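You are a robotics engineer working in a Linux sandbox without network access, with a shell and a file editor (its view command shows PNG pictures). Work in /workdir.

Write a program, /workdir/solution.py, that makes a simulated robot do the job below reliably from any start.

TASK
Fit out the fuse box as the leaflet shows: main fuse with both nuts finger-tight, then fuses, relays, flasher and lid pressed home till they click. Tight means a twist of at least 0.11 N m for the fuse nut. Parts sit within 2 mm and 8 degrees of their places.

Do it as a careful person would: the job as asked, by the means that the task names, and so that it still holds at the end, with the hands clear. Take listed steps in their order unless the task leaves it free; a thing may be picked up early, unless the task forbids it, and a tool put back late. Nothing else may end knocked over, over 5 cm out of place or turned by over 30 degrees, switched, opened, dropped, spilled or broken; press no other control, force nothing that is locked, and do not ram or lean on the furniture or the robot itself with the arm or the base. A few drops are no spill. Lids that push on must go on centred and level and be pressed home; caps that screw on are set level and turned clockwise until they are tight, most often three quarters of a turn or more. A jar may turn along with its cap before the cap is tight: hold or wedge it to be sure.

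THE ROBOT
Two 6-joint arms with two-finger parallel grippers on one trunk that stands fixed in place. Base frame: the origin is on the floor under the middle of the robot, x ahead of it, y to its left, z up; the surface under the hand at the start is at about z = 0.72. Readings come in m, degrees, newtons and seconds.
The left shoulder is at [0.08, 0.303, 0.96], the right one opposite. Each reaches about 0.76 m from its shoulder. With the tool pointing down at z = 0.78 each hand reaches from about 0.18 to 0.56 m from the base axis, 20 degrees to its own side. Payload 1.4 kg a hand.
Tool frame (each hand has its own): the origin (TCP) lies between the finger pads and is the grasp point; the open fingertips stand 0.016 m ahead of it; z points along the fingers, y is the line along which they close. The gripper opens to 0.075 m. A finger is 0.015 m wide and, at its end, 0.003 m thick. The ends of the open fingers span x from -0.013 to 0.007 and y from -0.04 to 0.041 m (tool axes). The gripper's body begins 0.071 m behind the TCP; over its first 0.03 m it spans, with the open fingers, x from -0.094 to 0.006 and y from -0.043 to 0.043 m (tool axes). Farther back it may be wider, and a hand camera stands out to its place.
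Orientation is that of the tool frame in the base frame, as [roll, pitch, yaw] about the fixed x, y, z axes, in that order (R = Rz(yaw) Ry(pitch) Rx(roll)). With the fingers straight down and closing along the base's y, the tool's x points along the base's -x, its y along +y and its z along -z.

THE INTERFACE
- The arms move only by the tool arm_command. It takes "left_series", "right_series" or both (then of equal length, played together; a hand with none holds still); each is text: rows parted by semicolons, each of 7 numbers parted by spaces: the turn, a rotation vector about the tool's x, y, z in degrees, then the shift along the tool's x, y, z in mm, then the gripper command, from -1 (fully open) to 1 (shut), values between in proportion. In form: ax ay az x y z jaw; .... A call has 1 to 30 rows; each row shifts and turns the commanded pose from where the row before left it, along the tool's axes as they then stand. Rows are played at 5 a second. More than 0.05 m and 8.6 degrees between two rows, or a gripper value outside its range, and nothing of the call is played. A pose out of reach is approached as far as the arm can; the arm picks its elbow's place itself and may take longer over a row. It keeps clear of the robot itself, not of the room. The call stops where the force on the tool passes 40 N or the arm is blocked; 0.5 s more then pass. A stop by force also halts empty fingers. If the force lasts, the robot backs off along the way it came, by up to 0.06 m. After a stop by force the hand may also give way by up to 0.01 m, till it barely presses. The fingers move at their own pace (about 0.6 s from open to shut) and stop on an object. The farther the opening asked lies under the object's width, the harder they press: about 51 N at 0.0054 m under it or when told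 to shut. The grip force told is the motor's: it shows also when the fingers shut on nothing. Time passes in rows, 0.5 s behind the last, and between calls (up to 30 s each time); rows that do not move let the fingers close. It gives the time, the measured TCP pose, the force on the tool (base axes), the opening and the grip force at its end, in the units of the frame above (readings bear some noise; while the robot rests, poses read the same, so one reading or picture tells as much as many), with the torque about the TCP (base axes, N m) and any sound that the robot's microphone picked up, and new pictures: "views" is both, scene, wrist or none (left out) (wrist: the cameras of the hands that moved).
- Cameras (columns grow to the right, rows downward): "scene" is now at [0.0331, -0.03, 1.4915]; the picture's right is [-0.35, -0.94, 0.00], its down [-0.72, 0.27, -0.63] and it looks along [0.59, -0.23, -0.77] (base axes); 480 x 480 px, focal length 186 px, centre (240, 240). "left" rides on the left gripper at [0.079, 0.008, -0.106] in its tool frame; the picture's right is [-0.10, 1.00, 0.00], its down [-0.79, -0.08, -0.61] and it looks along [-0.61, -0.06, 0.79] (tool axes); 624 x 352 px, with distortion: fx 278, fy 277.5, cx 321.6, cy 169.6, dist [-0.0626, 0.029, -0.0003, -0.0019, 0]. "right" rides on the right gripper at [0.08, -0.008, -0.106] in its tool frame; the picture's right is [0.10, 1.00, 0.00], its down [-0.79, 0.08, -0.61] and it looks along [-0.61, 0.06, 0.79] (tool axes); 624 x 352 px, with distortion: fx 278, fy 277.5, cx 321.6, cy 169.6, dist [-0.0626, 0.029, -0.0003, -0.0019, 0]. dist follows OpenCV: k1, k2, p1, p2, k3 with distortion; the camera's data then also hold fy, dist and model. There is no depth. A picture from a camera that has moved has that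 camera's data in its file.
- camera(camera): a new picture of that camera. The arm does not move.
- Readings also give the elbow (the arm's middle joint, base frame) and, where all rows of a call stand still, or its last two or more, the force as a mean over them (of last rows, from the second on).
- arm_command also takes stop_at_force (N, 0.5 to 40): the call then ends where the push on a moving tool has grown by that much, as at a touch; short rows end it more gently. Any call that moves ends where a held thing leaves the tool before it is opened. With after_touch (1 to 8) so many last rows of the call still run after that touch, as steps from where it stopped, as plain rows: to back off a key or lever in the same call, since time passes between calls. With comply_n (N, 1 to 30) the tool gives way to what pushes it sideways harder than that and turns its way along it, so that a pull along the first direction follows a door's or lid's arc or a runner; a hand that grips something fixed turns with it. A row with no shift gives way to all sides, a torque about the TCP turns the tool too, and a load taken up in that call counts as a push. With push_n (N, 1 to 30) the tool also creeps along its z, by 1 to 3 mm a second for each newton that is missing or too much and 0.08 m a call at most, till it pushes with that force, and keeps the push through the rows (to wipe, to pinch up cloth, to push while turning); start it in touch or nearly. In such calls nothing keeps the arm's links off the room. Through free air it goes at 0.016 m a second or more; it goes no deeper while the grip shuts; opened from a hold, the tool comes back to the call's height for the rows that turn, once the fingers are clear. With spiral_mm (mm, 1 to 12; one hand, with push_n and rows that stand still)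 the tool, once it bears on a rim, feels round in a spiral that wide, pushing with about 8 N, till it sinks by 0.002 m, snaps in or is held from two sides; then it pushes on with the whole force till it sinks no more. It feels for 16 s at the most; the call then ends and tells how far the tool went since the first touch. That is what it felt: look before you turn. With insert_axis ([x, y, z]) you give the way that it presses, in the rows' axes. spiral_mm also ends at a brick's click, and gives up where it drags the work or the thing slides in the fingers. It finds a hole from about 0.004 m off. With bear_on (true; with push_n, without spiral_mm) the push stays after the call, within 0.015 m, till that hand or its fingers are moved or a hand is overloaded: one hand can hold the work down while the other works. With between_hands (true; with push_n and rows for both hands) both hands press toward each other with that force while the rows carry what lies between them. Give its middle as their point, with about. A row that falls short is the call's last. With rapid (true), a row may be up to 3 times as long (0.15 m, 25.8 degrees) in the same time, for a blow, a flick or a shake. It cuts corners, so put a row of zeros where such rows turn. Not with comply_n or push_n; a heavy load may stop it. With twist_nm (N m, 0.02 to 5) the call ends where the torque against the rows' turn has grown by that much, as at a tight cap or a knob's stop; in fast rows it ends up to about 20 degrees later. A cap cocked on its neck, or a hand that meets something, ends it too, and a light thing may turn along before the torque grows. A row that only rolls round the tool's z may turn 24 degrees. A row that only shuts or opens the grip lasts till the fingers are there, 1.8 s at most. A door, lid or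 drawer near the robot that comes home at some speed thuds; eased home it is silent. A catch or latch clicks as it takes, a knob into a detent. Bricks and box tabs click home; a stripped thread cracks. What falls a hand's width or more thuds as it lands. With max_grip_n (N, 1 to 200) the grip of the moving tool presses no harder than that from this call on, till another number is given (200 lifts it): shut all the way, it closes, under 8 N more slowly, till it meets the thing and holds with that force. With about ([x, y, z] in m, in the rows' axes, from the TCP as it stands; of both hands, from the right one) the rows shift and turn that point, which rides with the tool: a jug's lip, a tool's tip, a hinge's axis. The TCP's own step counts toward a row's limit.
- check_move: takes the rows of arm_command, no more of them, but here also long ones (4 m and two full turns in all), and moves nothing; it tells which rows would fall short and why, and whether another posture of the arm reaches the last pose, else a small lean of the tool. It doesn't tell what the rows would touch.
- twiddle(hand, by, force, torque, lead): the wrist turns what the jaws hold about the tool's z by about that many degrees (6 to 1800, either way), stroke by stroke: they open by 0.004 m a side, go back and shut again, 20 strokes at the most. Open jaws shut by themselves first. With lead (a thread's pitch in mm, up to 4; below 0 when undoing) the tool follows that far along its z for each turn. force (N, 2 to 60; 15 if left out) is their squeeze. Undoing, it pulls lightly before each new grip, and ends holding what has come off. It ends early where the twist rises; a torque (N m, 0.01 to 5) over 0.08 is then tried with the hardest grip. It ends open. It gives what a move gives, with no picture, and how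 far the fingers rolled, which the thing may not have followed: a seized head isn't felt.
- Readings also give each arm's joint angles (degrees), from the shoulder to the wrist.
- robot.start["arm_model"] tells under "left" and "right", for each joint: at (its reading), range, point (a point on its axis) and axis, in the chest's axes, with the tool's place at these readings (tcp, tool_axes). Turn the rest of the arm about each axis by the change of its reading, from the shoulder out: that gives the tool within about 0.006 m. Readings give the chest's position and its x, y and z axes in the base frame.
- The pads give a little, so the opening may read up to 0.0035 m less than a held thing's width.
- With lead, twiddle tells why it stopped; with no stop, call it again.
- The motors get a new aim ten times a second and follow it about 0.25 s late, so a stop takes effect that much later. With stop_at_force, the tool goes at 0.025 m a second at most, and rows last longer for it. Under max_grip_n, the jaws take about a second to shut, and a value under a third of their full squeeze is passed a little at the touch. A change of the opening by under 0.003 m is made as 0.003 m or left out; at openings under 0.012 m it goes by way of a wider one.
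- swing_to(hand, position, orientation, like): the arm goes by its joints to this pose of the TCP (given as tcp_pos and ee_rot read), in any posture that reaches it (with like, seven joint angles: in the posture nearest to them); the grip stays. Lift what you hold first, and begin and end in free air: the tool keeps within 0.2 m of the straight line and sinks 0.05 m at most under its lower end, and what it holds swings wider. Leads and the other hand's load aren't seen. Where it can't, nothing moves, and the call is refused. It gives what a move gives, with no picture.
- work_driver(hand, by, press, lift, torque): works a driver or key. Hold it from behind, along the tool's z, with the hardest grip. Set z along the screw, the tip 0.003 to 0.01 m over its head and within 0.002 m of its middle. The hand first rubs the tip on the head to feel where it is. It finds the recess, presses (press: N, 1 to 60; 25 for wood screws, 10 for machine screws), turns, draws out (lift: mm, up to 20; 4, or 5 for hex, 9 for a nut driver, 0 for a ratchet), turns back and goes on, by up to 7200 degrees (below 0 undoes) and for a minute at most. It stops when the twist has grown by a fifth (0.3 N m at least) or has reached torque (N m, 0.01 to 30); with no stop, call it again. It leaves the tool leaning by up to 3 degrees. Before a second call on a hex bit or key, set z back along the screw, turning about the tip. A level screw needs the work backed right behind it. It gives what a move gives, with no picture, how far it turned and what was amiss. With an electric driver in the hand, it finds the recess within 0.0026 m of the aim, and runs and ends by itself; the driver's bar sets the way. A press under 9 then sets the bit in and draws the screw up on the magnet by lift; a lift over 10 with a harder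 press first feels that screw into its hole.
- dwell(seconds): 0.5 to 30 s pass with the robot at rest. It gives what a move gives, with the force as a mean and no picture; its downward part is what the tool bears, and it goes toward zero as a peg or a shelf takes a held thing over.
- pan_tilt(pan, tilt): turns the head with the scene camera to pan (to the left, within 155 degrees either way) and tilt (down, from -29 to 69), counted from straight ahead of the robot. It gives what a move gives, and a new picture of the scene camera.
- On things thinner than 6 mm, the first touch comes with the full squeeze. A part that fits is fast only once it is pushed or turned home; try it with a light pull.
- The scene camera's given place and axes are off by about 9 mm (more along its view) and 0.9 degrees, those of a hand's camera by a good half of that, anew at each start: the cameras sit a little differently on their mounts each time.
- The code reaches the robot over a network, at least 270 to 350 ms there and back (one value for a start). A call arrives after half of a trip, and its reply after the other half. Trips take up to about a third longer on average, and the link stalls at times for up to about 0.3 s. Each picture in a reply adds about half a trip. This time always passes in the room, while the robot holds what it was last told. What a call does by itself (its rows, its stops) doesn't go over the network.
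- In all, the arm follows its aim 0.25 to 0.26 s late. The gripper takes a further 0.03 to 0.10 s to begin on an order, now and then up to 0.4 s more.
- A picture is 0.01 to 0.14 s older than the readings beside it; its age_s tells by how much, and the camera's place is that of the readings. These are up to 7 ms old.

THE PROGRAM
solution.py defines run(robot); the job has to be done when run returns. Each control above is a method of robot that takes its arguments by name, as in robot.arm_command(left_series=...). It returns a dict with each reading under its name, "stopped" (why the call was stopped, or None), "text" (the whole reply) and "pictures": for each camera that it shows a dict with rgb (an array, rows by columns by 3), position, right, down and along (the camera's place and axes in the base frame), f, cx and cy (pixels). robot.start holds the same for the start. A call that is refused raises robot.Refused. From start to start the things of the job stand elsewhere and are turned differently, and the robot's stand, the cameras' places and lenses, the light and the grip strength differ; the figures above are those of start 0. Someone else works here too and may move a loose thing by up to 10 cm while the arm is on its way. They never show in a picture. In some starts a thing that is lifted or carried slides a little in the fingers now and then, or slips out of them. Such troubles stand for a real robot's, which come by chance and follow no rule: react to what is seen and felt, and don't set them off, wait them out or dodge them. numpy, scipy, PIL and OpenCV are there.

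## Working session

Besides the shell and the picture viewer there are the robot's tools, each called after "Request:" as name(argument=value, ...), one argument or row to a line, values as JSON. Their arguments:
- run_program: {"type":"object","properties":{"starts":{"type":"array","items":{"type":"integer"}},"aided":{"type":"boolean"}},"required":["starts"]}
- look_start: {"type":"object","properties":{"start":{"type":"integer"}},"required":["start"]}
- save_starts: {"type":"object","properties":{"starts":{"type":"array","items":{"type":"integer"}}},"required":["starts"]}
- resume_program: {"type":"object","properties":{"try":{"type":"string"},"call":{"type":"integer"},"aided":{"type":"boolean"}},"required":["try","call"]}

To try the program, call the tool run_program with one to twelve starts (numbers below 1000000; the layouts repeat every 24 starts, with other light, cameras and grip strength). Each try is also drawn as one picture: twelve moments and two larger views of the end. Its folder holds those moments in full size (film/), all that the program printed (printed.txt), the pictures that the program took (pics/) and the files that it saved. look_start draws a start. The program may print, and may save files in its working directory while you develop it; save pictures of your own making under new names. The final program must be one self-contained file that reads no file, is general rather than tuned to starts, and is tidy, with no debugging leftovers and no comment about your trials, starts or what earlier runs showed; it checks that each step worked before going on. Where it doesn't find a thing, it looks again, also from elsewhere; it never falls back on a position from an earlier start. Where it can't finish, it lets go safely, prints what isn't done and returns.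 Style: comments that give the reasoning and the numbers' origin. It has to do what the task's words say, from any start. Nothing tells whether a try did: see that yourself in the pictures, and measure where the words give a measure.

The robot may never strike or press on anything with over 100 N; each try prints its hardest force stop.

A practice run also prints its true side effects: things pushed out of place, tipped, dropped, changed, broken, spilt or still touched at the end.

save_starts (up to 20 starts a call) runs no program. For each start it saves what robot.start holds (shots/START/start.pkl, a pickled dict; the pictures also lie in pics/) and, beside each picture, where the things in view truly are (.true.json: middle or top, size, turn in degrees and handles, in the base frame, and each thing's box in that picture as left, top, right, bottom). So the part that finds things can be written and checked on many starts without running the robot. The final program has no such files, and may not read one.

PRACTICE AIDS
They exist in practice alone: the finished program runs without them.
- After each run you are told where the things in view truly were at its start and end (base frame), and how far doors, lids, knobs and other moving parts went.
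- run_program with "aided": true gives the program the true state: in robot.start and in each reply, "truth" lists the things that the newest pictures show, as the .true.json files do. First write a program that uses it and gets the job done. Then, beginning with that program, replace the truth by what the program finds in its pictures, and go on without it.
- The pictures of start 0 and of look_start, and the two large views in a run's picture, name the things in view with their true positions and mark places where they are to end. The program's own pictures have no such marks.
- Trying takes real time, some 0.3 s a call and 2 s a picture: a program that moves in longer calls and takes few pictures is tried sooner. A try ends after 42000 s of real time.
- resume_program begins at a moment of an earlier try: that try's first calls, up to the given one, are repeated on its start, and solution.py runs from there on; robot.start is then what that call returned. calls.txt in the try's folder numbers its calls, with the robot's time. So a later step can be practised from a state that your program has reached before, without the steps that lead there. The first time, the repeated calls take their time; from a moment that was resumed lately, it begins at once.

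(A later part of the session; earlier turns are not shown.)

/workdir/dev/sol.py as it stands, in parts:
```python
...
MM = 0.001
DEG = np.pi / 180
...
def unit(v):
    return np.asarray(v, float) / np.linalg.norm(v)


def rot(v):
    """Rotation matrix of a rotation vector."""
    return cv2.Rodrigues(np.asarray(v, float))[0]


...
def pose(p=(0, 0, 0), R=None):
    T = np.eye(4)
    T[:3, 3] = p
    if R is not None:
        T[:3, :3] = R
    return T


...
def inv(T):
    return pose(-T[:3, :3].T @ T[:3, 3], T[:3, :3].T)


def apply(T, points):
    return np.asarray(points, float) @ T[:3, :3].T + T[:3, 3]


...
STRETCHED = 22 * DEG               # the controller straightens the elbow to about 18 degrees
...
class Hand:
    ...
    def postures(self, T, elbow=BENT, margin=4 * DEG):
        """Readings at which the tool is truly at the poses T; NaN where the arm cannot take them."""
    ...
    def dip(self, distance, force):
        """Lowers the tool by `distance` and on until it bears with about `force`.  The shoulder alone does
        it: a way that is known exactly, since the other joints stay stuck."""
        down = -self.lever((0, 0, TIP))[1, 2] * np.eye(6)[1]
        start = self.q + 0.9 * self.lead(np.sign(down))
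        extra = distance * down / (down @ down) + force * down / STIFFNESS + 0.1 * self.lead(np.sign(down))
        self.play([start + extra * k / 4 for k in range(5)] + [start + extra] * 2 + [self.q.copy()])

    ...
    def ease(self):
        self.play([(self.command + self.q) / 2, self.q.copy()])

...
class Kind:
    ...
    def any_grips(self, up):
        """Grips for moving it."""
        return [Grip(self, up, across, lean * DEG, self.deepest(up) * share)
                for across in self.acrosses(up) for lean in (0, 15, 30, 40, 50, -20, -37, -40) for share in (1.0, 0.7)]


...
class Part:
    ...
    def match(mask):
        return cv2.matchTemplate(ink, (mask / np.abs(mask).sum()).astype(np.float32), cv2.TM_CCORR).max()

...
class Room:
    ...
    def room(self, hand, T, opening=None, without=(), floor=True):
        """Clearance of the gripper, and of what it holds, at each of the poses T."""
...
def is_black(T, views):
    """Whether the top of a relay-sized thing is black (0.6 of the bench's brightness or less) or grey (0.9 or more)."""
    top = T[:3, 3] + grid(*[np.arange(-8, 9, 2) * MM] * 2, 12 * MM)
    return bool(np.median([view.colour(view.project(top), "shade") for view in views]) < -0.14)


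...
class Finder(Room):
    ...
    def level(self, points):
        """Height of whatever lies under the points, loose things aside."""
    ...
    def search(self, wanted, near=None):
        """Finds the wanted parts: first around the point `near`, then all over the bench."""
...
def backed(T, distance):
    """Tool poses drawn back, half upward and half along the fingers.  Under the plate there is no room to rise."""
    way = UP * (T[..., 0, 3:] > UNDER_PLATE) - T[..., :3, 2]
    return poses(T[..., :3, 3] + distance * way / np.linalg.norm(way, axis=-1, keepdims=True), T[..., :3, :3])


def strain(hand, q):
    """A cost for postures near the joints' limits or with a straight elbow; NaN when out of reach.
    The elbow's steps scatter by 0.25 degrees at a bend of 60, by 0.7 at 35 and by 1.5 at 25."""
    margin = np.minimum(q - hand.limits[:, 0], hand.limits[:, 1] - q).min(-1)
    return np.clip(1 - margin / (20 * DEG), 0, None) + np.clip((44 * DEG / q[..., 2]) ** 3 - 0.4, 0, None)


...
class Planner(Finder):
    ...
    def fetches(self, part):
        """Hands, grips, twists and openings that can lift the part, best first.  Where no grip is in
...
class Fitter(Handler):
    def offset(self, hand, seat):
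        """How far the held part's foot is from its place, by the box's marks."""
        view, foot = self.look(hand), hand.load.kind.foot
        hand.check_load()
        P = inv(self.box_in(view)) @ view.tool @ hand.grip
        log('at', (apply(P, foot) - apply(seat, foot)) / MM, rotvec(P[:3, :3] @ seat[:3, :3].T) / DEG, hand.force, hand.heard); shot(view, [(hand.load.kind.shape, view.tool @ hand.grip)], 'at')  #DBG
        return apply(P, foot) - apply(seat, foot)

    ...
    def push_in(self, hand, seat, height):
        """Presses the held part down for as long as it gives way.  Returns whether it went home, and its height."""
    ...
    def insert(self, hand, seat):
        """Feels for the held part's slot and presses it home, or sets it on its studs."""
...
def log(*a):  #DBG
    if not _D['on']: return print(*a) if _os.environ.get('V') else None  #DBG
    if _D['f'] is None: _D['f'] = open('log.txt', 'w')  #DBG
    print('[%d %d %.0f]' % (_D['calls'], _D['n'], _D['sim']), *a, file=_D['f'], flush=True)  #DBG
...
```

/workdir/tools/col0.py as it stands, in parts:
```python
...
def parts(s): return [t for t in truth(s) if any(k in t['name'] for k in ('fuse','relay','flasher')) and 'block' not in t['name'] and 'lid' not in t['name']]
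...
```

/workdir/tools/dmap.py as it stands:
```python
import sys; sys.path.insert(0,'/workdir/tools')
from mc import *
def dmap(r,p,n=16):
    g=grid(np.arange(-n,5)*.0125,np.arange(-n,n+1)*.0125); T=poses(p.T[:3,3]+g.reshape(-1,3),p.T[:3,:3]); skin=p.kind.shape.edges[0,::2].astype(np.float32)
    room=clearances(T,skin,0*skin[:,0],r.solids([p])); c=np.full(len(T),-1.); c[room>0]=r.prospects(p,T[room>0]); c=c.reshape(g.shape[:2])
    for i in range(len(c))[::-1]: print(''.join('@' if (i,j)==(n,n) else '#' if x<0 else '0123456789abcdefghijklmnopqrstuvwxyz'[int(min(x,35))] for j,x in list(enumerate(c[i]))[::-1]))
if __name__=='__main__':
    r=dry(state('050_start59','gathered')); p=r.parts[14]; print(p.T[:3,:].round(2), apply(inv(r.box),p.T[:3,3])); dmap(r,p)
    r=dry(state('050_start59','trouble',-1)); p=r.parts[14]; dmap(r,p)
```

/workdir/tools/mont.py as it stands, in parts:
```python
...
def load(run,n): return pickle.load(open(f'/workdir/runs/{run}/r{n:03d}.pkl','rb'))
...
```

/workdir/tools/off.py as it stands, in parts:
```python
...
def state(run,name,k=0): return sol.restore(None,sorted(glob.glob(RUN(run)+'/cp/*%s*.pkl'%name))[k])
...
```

View /workdir/pics/a.png

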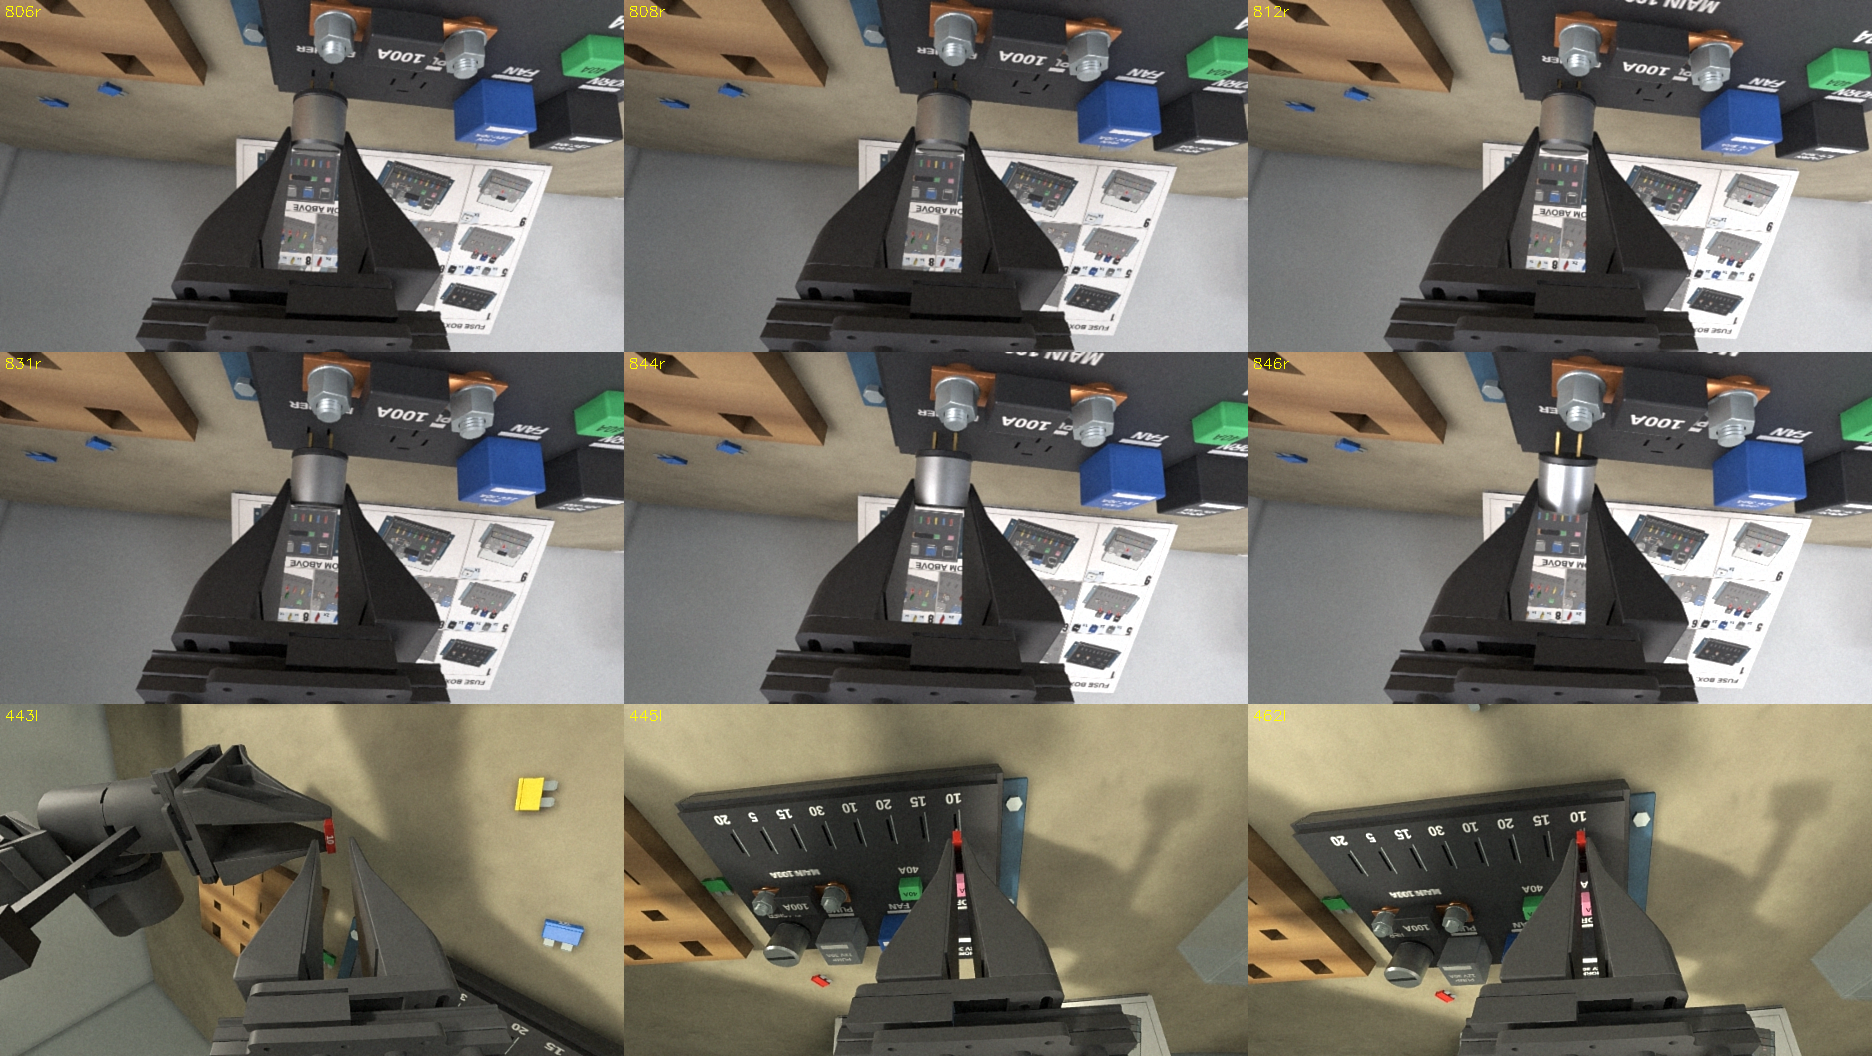

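```bash
cd /workdir && tools/l 055_start60 2599 2640 "checkp| box" 170 | head -20; grep -n "flasher" runs/055_start60/log.txt | awk -F'[][ ]' '$2>2640' | cut -c1-150 | head -30; tools/vv 055_start60 2 850 851 852 853
```

```text
[2599 849 5478] LAY flasher [0.32 -0.08 0.74] [0 -0 1]
[2605 849 5494] settled 2 [-0.39 0.46 0.85] elbow 113
[2617 852 5517] faces flasher [0.17 2.26 0.49 3.78 0.56 2.78]
[2617 852 5517] cand neutral flasher 0.49 [-278.99 -91.36 -14.92] False
1516:[2699 879 5675] faces flasher [ 0.15  1.54 -0.1   1.56  0.63  1.51]
1517:[2699 879 5675] faces flasher [0.27 2.05 0.57 3.7  0.52 2.66]
1518:[2699 879 5675] faces flasher [0.05 1.2  0.17 1.19 0.16 0.82]
1520:[2699 879 5675] cand neutral flasher 0.63 [119.02  87.17  -3.91] False
1521:[2699 879 5675] cand neutral flasher 0.57 [-279.2   -92.89  -14.92] False
1522:[2699 879 5675] cand neutral flasher 0.17 [ 179.05 -347.34  -14.91] True
1540:[2739 892 5766] faces flasher [ 0.18  1.6  -0.1   1.42  0.65  1.95]
1541:[2739 892 5766] faces flasher [0.2  2.38 0.57 3.51 0.61 2.46]
1542:[2739 892 5766] faces flasher [ 0.    1.3   0.17  1.12 -0.01  0.89]
1544:[2739 892 5766] cand neutral flasher 0.65 [117.3   90.67  -3.93] False
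1545:[2739 892 5766] cand neutral flasher 0.57 [-279.32  -92.62  -14.94] False
1546:[2739 892 5766] cand neutral flasher 0.17 [ 178.61 -347.09  -14.91] True
1559:[2739 892 5766] faces flasher [0.2  2.38 0.57 3.51 0.61 2.46]
1560:[2739 892 5766] faces flasher [ 0.    1.3   0.17  1.12 -0.01  0.89]
1561:[2739 892 5766] cand neutral flasher 0.57 [-279.32  -92.62  -14.94] False
1562:[2739 892 5766] cand neutral flasher 0.17 [ 178.61 -347.09  -14.91] True
1563:[2745 894 5786] faces flasher [0.2  2.38 0.57 3.51 0.61 2.46]
1564:[2745 894 5786] faces flasher [0.01 1.28 0.17 1.09 0.08 0.74]
1565:[2745 894 5786] cand neutral flasher 0.57 [-279.32  -92.62  -14.94] False
1566:[2745 894 5786] cand neutral flasher 0.17 [ 178.81 -347.17  -14.91] True
1571:[2828 921 5947] faces flasher [ 0.08  1.36 -0.1   1.17  0.24  1.62]
1572:[2828 921 5947] faces flasher [ 0.17  2.28  0.57  3.35 -0.05  1.54]
1573:[2828 921 5947] faces flasher [ 0.03  1.21 -0.1   1.39  0.12  0.73]
1575:[2828 921 5947] cand neutral flasher 0.57 [-278.51  -92.36  -14.91] False
1576:[2828 921 5947] cand neutral flasher 0.24 [117.64  92.17  -4.14] False
1595:[2866 933 6041] faces flasher [ 0.1   1.31 -0.1   0.93  0.09  1.36]
1596:[2866 933 6041] faces flasher [0.2  1.56 0.04 3.64 0.02 1.58]
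1598:[2866 933 6041] cand neutral flasher 0.20 [-279.29  -87.28  -14.06] False
1612:[2866 933 6041] faces flasher [0.2  1.56 0.04 3.64 0.02 1.58]
1613:[2866 933 6041] cand neutral flasher 0.20 [-279.29  -87.28  -14.06] False
```

View /workdir/pics/a.png

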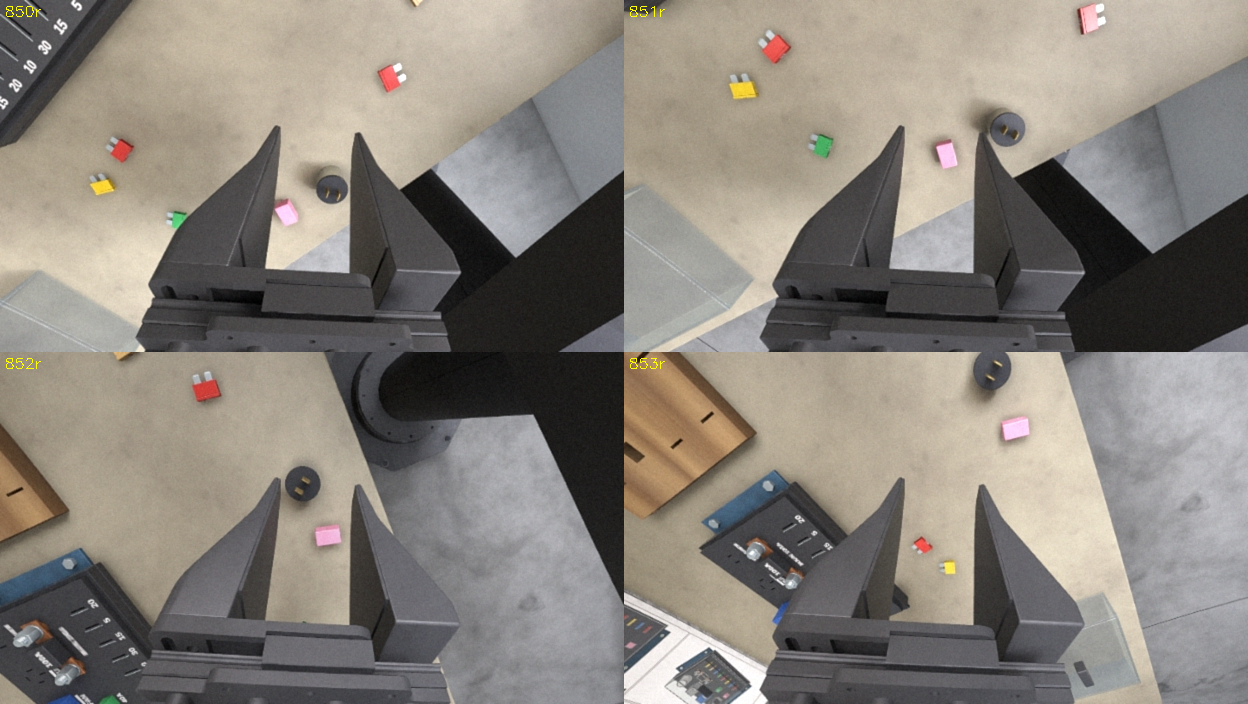

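```bash
cd /workdir && cat > /tmp/g.py <<'E'
import glob,re,numpy as np
rows=[]
for f in sorted(glob.glob('runs/0[45][058]_start*/log.txt')):
    if f[5:8] not in ('048','050','055'): continue
    name=None; seq=[]; pressed=False; marks=0; lean=None
    def flush(res):
        global seq
        if len(seq)>1 and name: rows.append((f[5:16],call,name,lean,res,np.array(seq),marks))
        seq=[]
    for l in open(f):
        m=re.match(r'\[(\d+) (\d+) (\d+)\] (.*)',l)
        if not m: continue
        call=int(m[1]); t=m[4]
        if t.startswith('checkpoint above'): name=t[17:]; seq=[]
        if t.startswith('MEET'): lean=t.split()[-1]
        if t.startswith('box'): marks=len(t)>6
        if t.startswith('pressed'): pressed=True
        if t.startswith('at '):
            v=[float(x) for x in re.search(r'\[(.*?)\]',t)[1].split()]
            if not pressed: flush('miss')
            seq.append(v); pressed=False
            if 'snap' in t or 'click' in t: flush('ok')
        if t.startswith('TROUBLE'): flush('TROUBLE'); name=None
        if t.startswith('RESULT') or t.startswith('stroke'): seq=[]; name=None
import collections
R=[r for r in rows if not any(k in r[2] for k in('nut','main','lid'))]
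for res in 'ok','miss','TROUBLE':
    d=np.array([np.abs(r[5][1:-1 if res=='ok' else None,0]-r[5][0,0]).max(initial=0) for r in R if r[4]==res]); print(res,len(d),np.histogram(d,[0,1,1.5,2,2.5,3,4,6,99])[0])
for r in R:
    d=np.abs(r[5][1:,0]-r[5][0,0]).max()
    if d>2.5: print(r[:5],r[6],' '.join('%.1f/%.1f'%(a[0],a[2]) for a in r[5]))
c=collections.Counter()
for r in R: c[(r[2].split()[-1] if 'slot' not in r[2] else 'blade',r[6],r[4])]+=1
print(sorted(c.items()))
c=collections.Counter()
for r in R: c[(r[3],r[4])]+=1
print(sorted(c.items()))
E
python3 /tmp/g.py
```

```text
ok 329 [296  21   7   3   1   1   0   0]
miss 74 [67  1  2  0  1  1  2  0]
TROUBLE 7 [5 0 0 0 0 0 0 2]
('048_start66', 2656, 'flasher', '0', 'ok') False 0.1/9.8 1.6/1.0 1.4/0.6 1.0/0.6 2.6/-1.1
('050_start53', 1732, 'flasher', '20', 'ok') True 1.5/12.0 -0.8/7.1 -0.4/0.2 -1.5/-0.4 -0.8/-0.9
('050_start61', 1723, 'flasher', '10', 'ok') True -2.9/5.1 -2.0/2.3 -1.7/1.8 -0.3/0.3
('050_start68', 1507, 'fan relay', '20', 'miss') False -1.4/8.7 -4.1/14.1 -4.1/14.1
('055_start58', 1670, '10 A fuse of slot 1', '0', 'TROUBLE') True -1.3/4.0 -1.2/3.9 -1.3/3.9 -1.0/3.7 4.0/-1.1 4.9/-2.2
('055_start60', 2335, 'fan relay', '48', 'miss') False 2.8/11.2 6.4/11.3 6.3/11.3
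('055_start60', 2344, 'fan relay', '48', 'ok') False 2.3/18.0 -1.0/7.5 -1.6/4.6 -2.0/-0.7
('055_start60', 2559, 'flasher', '40', 'miss') False 0.3/9.9 0.6/8.8 2.0/8.6 4.7/6.3 4.7/6.0 6.0/6.1
('055_start60', 2579, 'flasher', '40', 'miss') False 1.2/13.3 3.1/13.2 5.8/13.0
('055_start60', 2595, 'flasher', '40', 'TROUBLE') False -0.9/10.5 -0.5/10.5 7.0/7.4 15.3/2.6 28.6/-17.7 42.7/-28.1
[(('blade', False, 'miss'), 3), (('blade', False, 'ok'), 21), (('blade', True, 'TROUBLE'), 4), (('blade', True, 'miss'), 35), (('blade', True, 'ok'), 168), (('cartridge', False, 'ok'), 6), (('cartridge', True, 'miss'), 1), (('cartridge', True, 'ok'), 39), (('flasher', False, 'TROUBLE'), 3), (('flasher', False, 'miss'), 19), (('flasher', False, 'ok'), 19), (('flasher', True, 'miss'), 5), (('flasher', True, 'ok'), 5), (('relay', False, 'miss'), 6), (('relay', False, 'ok'), 54), (('relay', True, 'miss'), 5), (('relay', True, 'ok'), 17)]
[(('0', 'TROUBLE'), 4), (('0', 'miss'), 39), (('0', 'ok'), 166), (('10', 'TROUBLE'), 2), (('10', 'miss'), 22), (('10', 'ok'), 65), (('20', 'miss'), 6), (('20', 'ok'), 60), (('30', 'miss'), 4), (('30', 'ok'), 25), (('40', 'TROUBLE'), 1), (('40', 'miss'), 2), (('40', 'ok'), 8), (('48', 'miss'), 1), (('48', 'ok'), 5)]
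```

```bash
cd /workdir && sed -n '/def settle/,/def press/p' src/s2_arm.py; cat > /tmp/h.py <<'E'
import glob,re,numpy as np
rows=[]
for f in sorted(glob.glob('runs/0[45][058]_start*/log.txt')):
    if f[5:8] not in ('048','050','055'): continue
    cur=None
    for l in open(f):
        m=re.match(r'\[(\d+) (\d+) (\d+)\] (.*)',l)
        if not m: continue
        call=int(m[1]); t=m[4]
        if t.startswith('checkpoint above'): cur=dict(f=f[5:16],call=call,name=t[17:],g=[],at=[],F=[],tr=False); rows.append(cur)
        if cur is None: continue
        if t.startswith('gauge'): cur['g'].append(float(t.split()[1]))
        if t.startswith('at '): a=re.findall(r'\[(.*?)\]',t); cur['at'].append([float(x) for x in a[0].split()]); cur['F'].append([float(x) for x in a[2].split()])
        if t.startswith('TROUBLE'): cur['tr']=True; cur=None
        if t.startswith('RESULT'): cur=None
R=[r for r in rows if not any(k in r['name'] for k in('nut','main','lid')) and r['g']]
for k in 'cartridge','relay','flasher','slot':
    S=[r for r in R if k in r['name']]; g=np.array([r['g'][0] for r in S]); print(k,len(S),g.mean().round(2),g.std().round(2),np.histogram(g,[-9,-3,-2,-1,0,1,2,3,9])[0], 'mean misses',[round(np.mean([len(r['g'])-1 for r in S if a<=r['g'][0]<b] or [np.nan]),2) for a,b in ((-9,-2),(-2,-1),(-1,1),(1,2),(2,9))])
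for r in R:
    if len(r['g'])>2 or r['tr'] or abs(r['g'][0])>2.5: print(r['f'],r['call'],r['name'],r['tr'],r['g'],r['at'][0],r['F'][0],'end',r['at'][-1])
E
python3 /tmp/h.py
```

```text
    def settle(self, T, point=(0, 0, TIP), within=0.5 * MM, angle=0.7 * DEG, weight=1.0, tries=30):
        """Brings `point` of the tool onto its place in the pose T; returns by how much it is still too high.

        T may be a function that tells the pose from a new picture.  Each step of a joint lands a little
        off, so as few joints move as will do: the wrist is left alone once it is within `angle`, and the
        large joints make up for it.  Where a `dip` follows, the error along its way has less `weight`.
        """
        options = {"views": "wrist"} if callable(T) else {}
        if callable(T):
            self.play([self.command], **options)
        for attempt in range(tries + 1):
            goal = T(self.view(self.reply["pictures"][self.side])) if callable(T) else T
            J, miss = self.lever(point), apply(goal, point) - apply(self.tool(), point)
            scale = np.eye(3) - (1 - weight) * np.outer(unit(J[1]), unit(J[1]))
            error, step = miss @ scale, self.solve(goal) - self.q
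            step *= np.abs(step) > angle * np.array([np.inf, np.inf, np.inf, 1, 0.7, 0.7]) * (1 + 0.15 * attempt)
            if (np.linalg.norm(error) < within and not step.any()) or attempt == tries:
                log('settled', attempt, error / MM, 'elbow %.0f' % (self.q[2] / DEG))  #DBG
                return -miss[2]
            J, within = J @ scale, within * 1.08
            error -= step @ J
            for joints in [], [0], [1], [0, 1], [0, 2], [1, 2], [0, 1, 2]:
                turns = np.linalg.solve(J[joints] @ J[joints].T + 1e-4 * np.eye(len(joints)), J[joints] @ error)
                if np.linalg.norm(error - turns @ J[joints]) < 0.7 * within:
                    break
            step[joints] = turns
            if not self.kick(step, **options):
                return -miss[2]

    def dip(self, distance, force):
        """Lowers the tool by `distance` and on until it bears with about `force`.  The shoulder alone does
        it: a way that is known exactly, since the other joints stay stuck."""
        down = -self.lever((0, 0, TIP))[1, 2] * np.eye(6)[1]
        start = self.q + 0.9 * self.lead(np.sign(down))
        extra = distance * down / (down @ down) + force * down / STIFFNESS + 0.1 * self.lead(np.sign(down))
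        self.play([start + extra * k / 4 for k in range(5)] + [start + extra] * 2 + [self.q.copy()])

    def press(self, T, point, force, onward=False):
cartridge 45 0.0 0.83 [ 1  0  1 18 20  5  0  0] mean misses [np.float64(0.0), np.float64(0.0), np.float64(0.03), np.float64(0.0), np.float64(nan)]
relay 71 -0.01 0.93 [ 1  1  2 30 32  4  1  0] mean misses [np.float64(2.5), np.float64(0.5), np.float64(0.08), np.float64(0.0), np.float64(0.0)]
flasher 27 0.16 1.08 [ 0  0  6  3 12  5  1  0] mean misses [np.float64(nan), np.float64(1.5), np.float64(1.07), np.float64(0.0), np.float64(0.0)]
slot 193 -0.46 4.94 [ 1  2 20 83 68 12  5  1] mean misses [np.float64(0.0), np.float64(0.1), np.float64(0.03), np.float64(0.42), np.float64(4.83)]
048_start45 2428 5 A fuse of slot 7 False [-1.9, 1.0, -1.3] [0.27, -2.95, 8.37] [0.64, 0.43, 2.32] end [-1.28, -0.12, -0.45]
048_start47 2888 10 A fuse of slot 4 True [-67.6] [70.27, -6.78, 74.14] [0.73, 0.27, -0.43] end [-6.04, -0.79, -3.29]
048_start52 2359 5 A fuse of slot 7 False [0.1, 2.5, 0.8] [0.39, -1.11, 6.41] [2.15, -2.0, 0.53] end [0.75, 0.98, 1.07]
048_start65 1171 horn relay False [2.7] [-2.62, -4.37, 8.3] [0.49, 0.25, -0.1] end [-0.13, -0.45, -0.41]
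048_start65 1952 30 A fuse of slot 5 False [1.3, 0.8, 0.2, 0.1, 0.6, -2.3] [-0.64, -3.92, 5.21] [0.85, 0.48, 0.54] end [-0.63, 0.36, -0.03]
048_start65 2157 15 A fuse of slot 6 False [2.8, -1.3, -0.2, 1.0, -1.8, 0.7] [1.2, -4.2, 3.71] [0.48, 0.56, 0.44] end [-0.47, 0.58, 0.76]
048_start66 2050 40 A cartridge False [-3.1] [2.64, -4.77, 15.57] [-0.38, -1.2, 2.67] end [0.55, -0.17, -0.3]
048_start66 2171 horn relay False [-4.8, -0.2, -0.0, 0.2] [2.5, -5.48, 15.79] [-0.8, 0.18, 3.94] end [-1.4, -1.81, 0.74]
050_start57 2423 flasher False [-2.0, 0.6, 0.6] [0.76, -3.99, 12.97] [0.98, -0.95, 0.62] end [1.45, -1.05, 0.16]
050_start61 1586 flasher False [-1.2, 0.7, 0.1, 0.9, -1.1, -0.0, 0.4, -0.0] [0.17, -4.49, 12.23] [0.62, 0.24, 1.42] end [-0.29, -2.64, 0.29]
050_start68 1467 fan relay False [-2.1, -3.1, 5.4] [-0.46, -3.76, 13.13] [-0.52, -0.02, 0.91] end [0.53, -0.46, -0.49]
050_start68 1730 flasher True [0.6, -4.0, -0.0] [-0.45, -3.31, 10.4] [1.24, 0.99, 1.26] end [1.18, 1.17, 0.74]
050_start68 1863 flasher True [0.9, -2.7, 0.2, -0.2, 0.9, -0.2, -0.2, -0.6, 0.1, 0.4, 0.2, -0.1, -0.2] [-1.04, -3.33, 10.1] [2.09, 0.55, 0.4] end [0.54, 1.38, 11.16]
055_start58 1632 10 A fuse of slot 1 True [-3.2] [3.28, -4.58, 9.66] [0.05, 0.2, 0.09] end [4.93, -0.41, -2.22]
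055_start60 2507 flasher True [0.6, 4.9, -2.0] [-0.25, -1.84, 10.41] [-1.52, -1.14, 0.38] end [42.69, -6.25, -28.07]
055_start67 1738 15 A fuse of slot 2 False [-0.3, 1.0, -0.7] [0.78, -3.6, 6.8] [-2.75, -1.82, -0.25] end [-1.32, 0.02, -0.07]
055_start71 3378 10 A fuse of slot 4 True [5.9, 3.1, 0.0, 0.1, 0.0, -0.0, 0.2, 0.0, 0.1, -0.0, 0.1, 0.0, 0.2] [-3.37, -5.7, 0.64] [1.12, 1.11, -0.3] end [3.47, 0.76, 6.26]
055_start71 3656 10 A fuse of slot 4 True [2.0, 0.3, 0.0, -0.0, 0.1, 0.2, 0.1, -0.1, 0.0, 0.1, -0.0, 0.1, -0.0] [-1.47, -3.86, 4.53] [-0.84, -0.88, -0.08] end [1.77, 1.95, 6.53]
```

```bash
cd /workdir && tools/ed <<'E'
sub('s6','''                part = next((part for part in missing if part.T is None and part.kind is kind and part.black in (None, is_black(T, seen))), None)
''','''                black = is_black(T, seen) != (kind.name == "flasher" and T[2, 2] < -0.5)        # the flasher's foot is black
                part = next((part for part in missing if part.T is None and part.kind is kind and part.black in (None, black)), None)
''')
sub('s9','''        hand.dip(1.3 * margin + more, 2.0)
        return self.offset(hand, seat)
''','''        hand.dip(1.3 * margin + more, 2.0)
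        landed = self.offset(hand, seat)
        if landed[2] < kind.entry + 1.5 * MM:
            return landed
        hand.dip(landed[2] - kind.entry, 3.0)        # it may not have touched yet
        return self.offset(hand, seat)
''','''    def push_in(self, hand, seat, height):
        """Presses the held part down for as long as it gives way.  Returns whether it went home, and its height."""
        kind = hand.load.kind
''','''    def push_in(self, hand, seat, landed):
        """Presses the held part down for as long as it gives way.  Returns whether it went home, and its height."""
        kind, (x, _, height) = hand.load.kind, landed
''','''            if force > (3 if loose else 12) and height > kind.entry - 1.2 * MM:        # it has not found its slot
                break
''','''            tipping = abs(x - landed[0]) > max(3 * MM, kind.entry - height)        # it turns in the fingers
            if force > (3 if loose else 12) and height > kind.entry - 1.2 * MM or tipping:        # it has not found its slot
                break
''','''            height = self.offset(hand, seat)[2]
''','''            x, _, height = self.offset(hand, seat)
''','self.push_in(hand, seat, landed[2])','self.push_in(hand, seat, landed)',
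'''the lid level.  Returns its height."""''','''the lid level.  Returns where it has got to."""''',
'''        hand.ease()
        return self.offset(hand, seat)[2]''','''        hand.ease()
        return self.offset(hand, seat)''')
E
grep -h "slot 2\|slot 5\|MOVED" runs/055_start58/log.txt | grep -v "locate\|checkp" | sed 's/ A fuse of slot /#/' | cut -c1-170; tools/vv 055_start58 2 87 97 103 557
```

```text
[248 81 578] FOUND 15#2 0.98 [ 0.53 -0.13  0.73] [-0.22  0.97 -0.12]
[248 81 578] FOUND 30#5 0.98 [ 0.49 -0.15  0.72] [0.05 0.99 0.13]
[248 81 578] DRAG 15#2 right [-10.   0.   0.] [ 5.3  66.99 65.   32.82 53.82 27.64] [38.89 38.89] [ 527.19 -130.21  731.42]
[279 87 668] FOUND 15#2 0.89 [ 0.52 -0.13  0.73] [-0.03  1.    0.09]
[279 87 668] MOVED [-9.65  0.09 -5.11]
[279 87 668] TROUBLE no grip can lift the 15#2 
[295 91 722] FOUND 15#2 0.89 [ 0.52 -0.13  0.73] [-0.04  0.99  0.1 ]
[295 91 722] DRAG 15#2 right [60.  0.  0.] [ 7.23 67.01 63.88 47.1  57.3  28.7 ] [32.1  39.55] [ 517.57 -129.9   726.86]
[317 97 795] FOUND 15#2 0.52 [ 0.52 -0.13  0.73] [-0.03  1.   -0.04]
[317 97 795] MOVED [ 0.99  3.   -0.51]
[317 97 795] TROUBLE no grip can lift the 15#2 
[357 103 936] TROUBLE no grip can lift the 30#5 
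[374 107 985] FOUND 30#5 0.94 [ 0.49 -0.15  0.72] [-0.04  0.99  0.1 ]
[374 107 985] TROUBLE no grip can lift the 30#5 
[1763 490 3972] TROUBLE no grip can lift the 15#2 
[1780 494 4036] FOUND 15#2 0.98 [ 0.52 -0.13  0.73] [-0.02  1.   -0.  ]
[1780 494 4036] TROUBLE no grip can lift the 15#2 
[1796 498 4091] FOUND 15#2 0.90 [ 0.52 -0.13  0.73] [-0.06  1.    0.01]
[1796 498 4091] TROUBLE no grip can lift the 15#2 
[1812 502 4147] FOUND 15#2 0.92 [ 0.52 -0.13  0.73] [-0.05  1.    0.01]
[1812 502 4147] TROUBLE no grip can lift the 15#2 
[1828 506 4203] FOUND 15#2 0.90 [ 0.52 -0.13  0.73] [-0.01  1.   -0.04]
[1828 506 4203] TROUBLE no grip can lift the 15#2 
[2020 557 4626] TROUBLE no grip can lift the 30#5 
[2037 561 4676] FOUND 30#5 0.94 [ 0.49 -0.15  0.72] [0.01 1.   0.02]
[2037 561 4676] PICK 30#5 right [ 0.  1. -0.] [0. 0. 1.] 30 0 0.0051 0.0348
[2049 563 4699] LAY 30#5 [ 0.32 -0.02  0.72] [ 0.  1. -0.]
[2071 567 4755] FOUND 30#5 0.94 [ 0.32 -0.02  0.72] [0. 1. 0.]
[2071 567 4755] PICK 30#5 left [ 0.  1. -0.] [-1.  0.  0.] 0 0 0.0051 0.0351
[2153 595 4911] RESULT 30#5
[2395 671 5383] TROUBLE no grip can lift the 15#2 
[2411 675 5440] FOUND 15#2 0.84 [ 0.52 -0.13  0.73] [-0.13  0.99  0.03]
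[2411 675 5440] PICK 15#2 right [ 0.  1. -0.] [-1.  0.  0.] 0 0 0.0051 0.0351
[2496 709 5598] RESULT 15#2
```

View /workdir/pics/a.png

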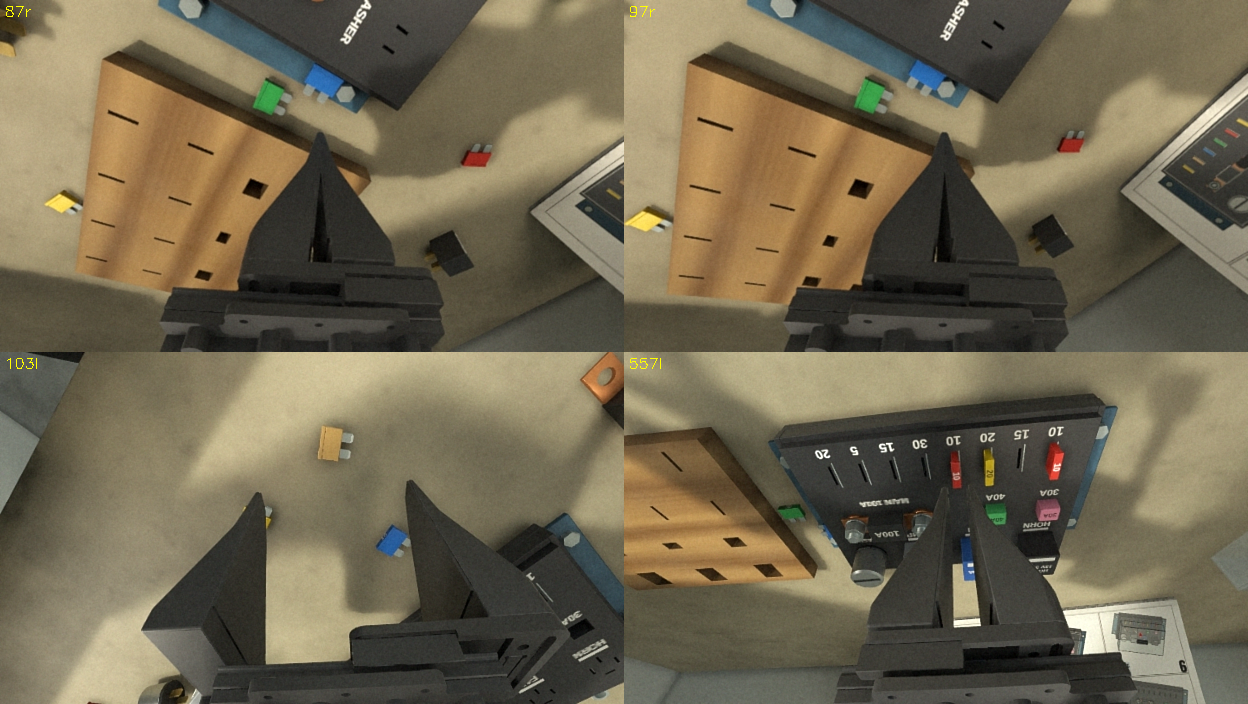

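```bash
cd /workdir && cat > /tmp/i.py <<'E'
import sys; sys.path.insert(0,'tools')
from dmap import *
def best(r,p):
    up=p.kind.up(p.T); out=[]
    for h in r.hands:
      for g in p.kind.any_grips(up):
        for tw in 0,12,-12:
          for dx in 0,3,-3:
            T=p.T@pose(R=rot(up*tw*DEG))@g.G; T=pose(unit(T[:3,0]*(1,1,0))*dx*MM)@T
            c=strain(h,h.postures(T,STRETCHED))+0*strain(h,h.postures(backed(T,.035),STRETCHED))
            if not c<9: continue
            way=np.array([backed(T,d) for d in (1.5*MM,8*MM,20*MM,35*MM)])
            for sp in 10,6:
                a=r.room(h,way,g.width+sp*MM,[p],floor=False).min(); b=r.room(h,way[0],g.width+sp*MM,[p])[0]
                out.append((min(a,b)/MM,a/MM,h.side[0],tuple(g.G[:3,1].round().astype(int).tolist()),round(g.lean/DEG),round(g.depth/MM,1),tw,dx,sp))
    out.sort(reverse=True)
    f=lambda o:'%.1f %.1f %s'%(o[0],o[1],o[2:])
    return f([o for o in out if o[7]==0][0])+' | '+f(out[0])
n=len(glob.glob('runs/055_start58/cp/*trouble*'))
for name,k in [('found',0)]+[('trouble',k) for k in (0,1,3,6,7,8,9,11)]:
    r=dry(state('055_start58',name,k))
    for i in 10,13:
        p=r.parts[i]
        if p.T[2,3]<.74: print(name,k,i,(apply(inv(r.box),p.T[:3,3])/MM).round(1),p.T[2,:3].round(2),len(r.fetches(p)),best(r,p),flush=True)
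E
python3 /tmp/i.py
```

```text
found 0 10 [  40.8 -108.   -17.1] [-0.22  0.97 -0.12] 0 -0.4 -0.4 ('r', (-1, 0, 0), 0, np.float64(3.6), 0, 0, 6) | 2.5 2.5 ('r', (-1, 0, 0), 0, np.float64(3.6), 0, -3, 6)
found 0 13 [   8.2 -135.6  -27.3] [0.05 0.99 0.13] 0 -0.1 3.2 ('r', (0, 0, 1), 15, np.float64(3.6), -12, 0, 6) | -0.1 3.2 ('r', (0, 0, 1), 15, np.float64(3.6), -12, 0, 6)
trouble 0 10 [  31.2 -108.9  -22.2] [-0.03  1.    0.09] 0 -0.5 -0.5 ('r', (-1, 0, 0), 15, np.float64(3.6), 12, 0, 6) | -0.5 -0.5 ('r', (-1, 0, 0), 15, np.float64(3.6), 12, 0, 6)
trouble 0 13 [   8.2 -135.6  -27.3] [0.05 0.99 0.13] 0 -0.1 3.8 ('r', (0, 0, 1), 15, np.float64(3.6), -12, 0, 6) | -0.1 3.8 ('r', (0, 0, 1), 15, np.float64(3.6), -12, 0, 6)
trouble 1 10 [  31.9 -105.6  -22.2] [-0.03  1.   -0.04] 0 -2.2 -2.2 ('r', (1, 0, 0), 0, np.float64(3.6), 0, 0, 6) | -1.1 -1.1 ('r', (1, 0, 0), 15, np.float64(3.6), 12, -3, 6)
trouble 1 13 [   8.2 -135.6  -27.3] [0.05 0.99 0.13] 0 -0.1 3.8 ('r', (0, 0, 1), 15, np.float64(3.6), -12, 0, 6) | -0.1 3.8 ('r', (0, 0, 1), 15, np.float64(3.6), -12, 0, 6)
trouble 3 10 [  31.9 -105.6  -22.2] [-0.03  1.   -0.04] 0 -2.2 -2.2 ('r', (1, 0, 0), 0, np.float64(3.6), 0, 0, 6) | -1.1 -1.1 ('r', (1, 0, 0), 15, np.float64(3.6), 12, -3, 6)
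trouble 3 13 [   7.8 -134.8  -27.8] [-0.04  0.99  0.1 ] 0 -0.3 0.8 ('r', (0, 0, -1), 30, np.float64(3.6), 12, 0, 6) | -0.1 0.5 ('r', (0, 0, -1), 15, np.float64(3.6), 12, 3, 6)
trouble 6 10 [  30.9 -106.6  -21.8] [-0.02  1.   -0.  ] 0 -2.5 -2.5 ('r', (-1, 0, 0), 0, np.float64(5.1), 12, 0, 6) | -0.6 -0.6 ('r', (-1, 0, 0), 15, np.float64(3.6), 12, -3, 10)
trouble 6 13 [   7.8 -134.8  -27.8] [-0.04  0.99  0.1 ] 0 -0.3 0.8 ('r', (0, 0, -1), 30, np.float64(3.6), 12, 0, 6) | -0.1 0.5 ('r', (0, 0, -1), 15, np.float64(3.6), 12, 3, 6)
trouble 7 10 [  31.1 -105.6  -21.9] [-0.06  1.    0.01] 0 -2.5 -2.5 ('r', (1, 0, 0), 40, np.float64(5.1), 0, 0, 6) | -0.6 -0.6 ('r', (-1, 0, 0), 0, np.float64(3.6), 0, -3, 10)
trouble 7 13 [   7.8 -134.8  -27.8] [-0.04  0.99  0.1 ] 0 -0.3 0.8 ('r', (0, 0, -1), 30, np.float64(3.6), 12, 0, 6) | -0.1 0.5 ('r', (0, 0, -1), 15, np.float64(3.6), 12, 3, 6)
trouble 8 10 [  30.7 -105.4  -21.8] [-0.05  1.    0.01] 0 -2.5 -2.5 ('r', (-1, 0, 0), 0, np.float64(5.1), 12, 0, 6) | -0.6 -0.6 ('r', (-1, 0, 0), 0, np.float64(3.6), 0, -3, 10)
trouble 8 13 [   7.8 -134.8  -27.8] [-0.04  0.99  0.1 ] 0 -0.3 0.8 ('r', (0, 0, -1), 30, np.float64(3.6), 12, 0, 6) | -0.1 0.5 ('r', (0, 0, -1), 15, np.float64(3.6), 12, 3, 6)
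trouble 9 10 [  31.1 -105.8  -21.6] [-0.01  1.   -0.04] 0 -2.8 -2.8 ('r', (-1, 0, 0), 15, np.float64(5.1), 12, 0, 6) | -1.2 -1.2 ('r', (-1, 0, 0), 0, np.float64(3.6), 12, -3, 6)
trouble 9 13 [   7.8 -134.8  -27.8] [-0.04  0.99  0.1 ] 0 -0.3 0.8 ('r', (0, 0, -1), 30, np.float64(3.6), 12, 0, 6) | -0.1 0.5 ('r', (0, 0, -1), 15, np.float64(3.6), 12, 3, 6)
trouble 11 10 [  31.1 -105.8  -21.6] [-0.01  1.   -0.04] 0 -2.8 -2.8 ('r', (-1, 0, 0), 15, np.float64(5.1), 12, 0, 6) | -1.2 -1.2 ('r', (-1, 0, 0), 0, np.float64(3.6), 12, -3, 6)
```

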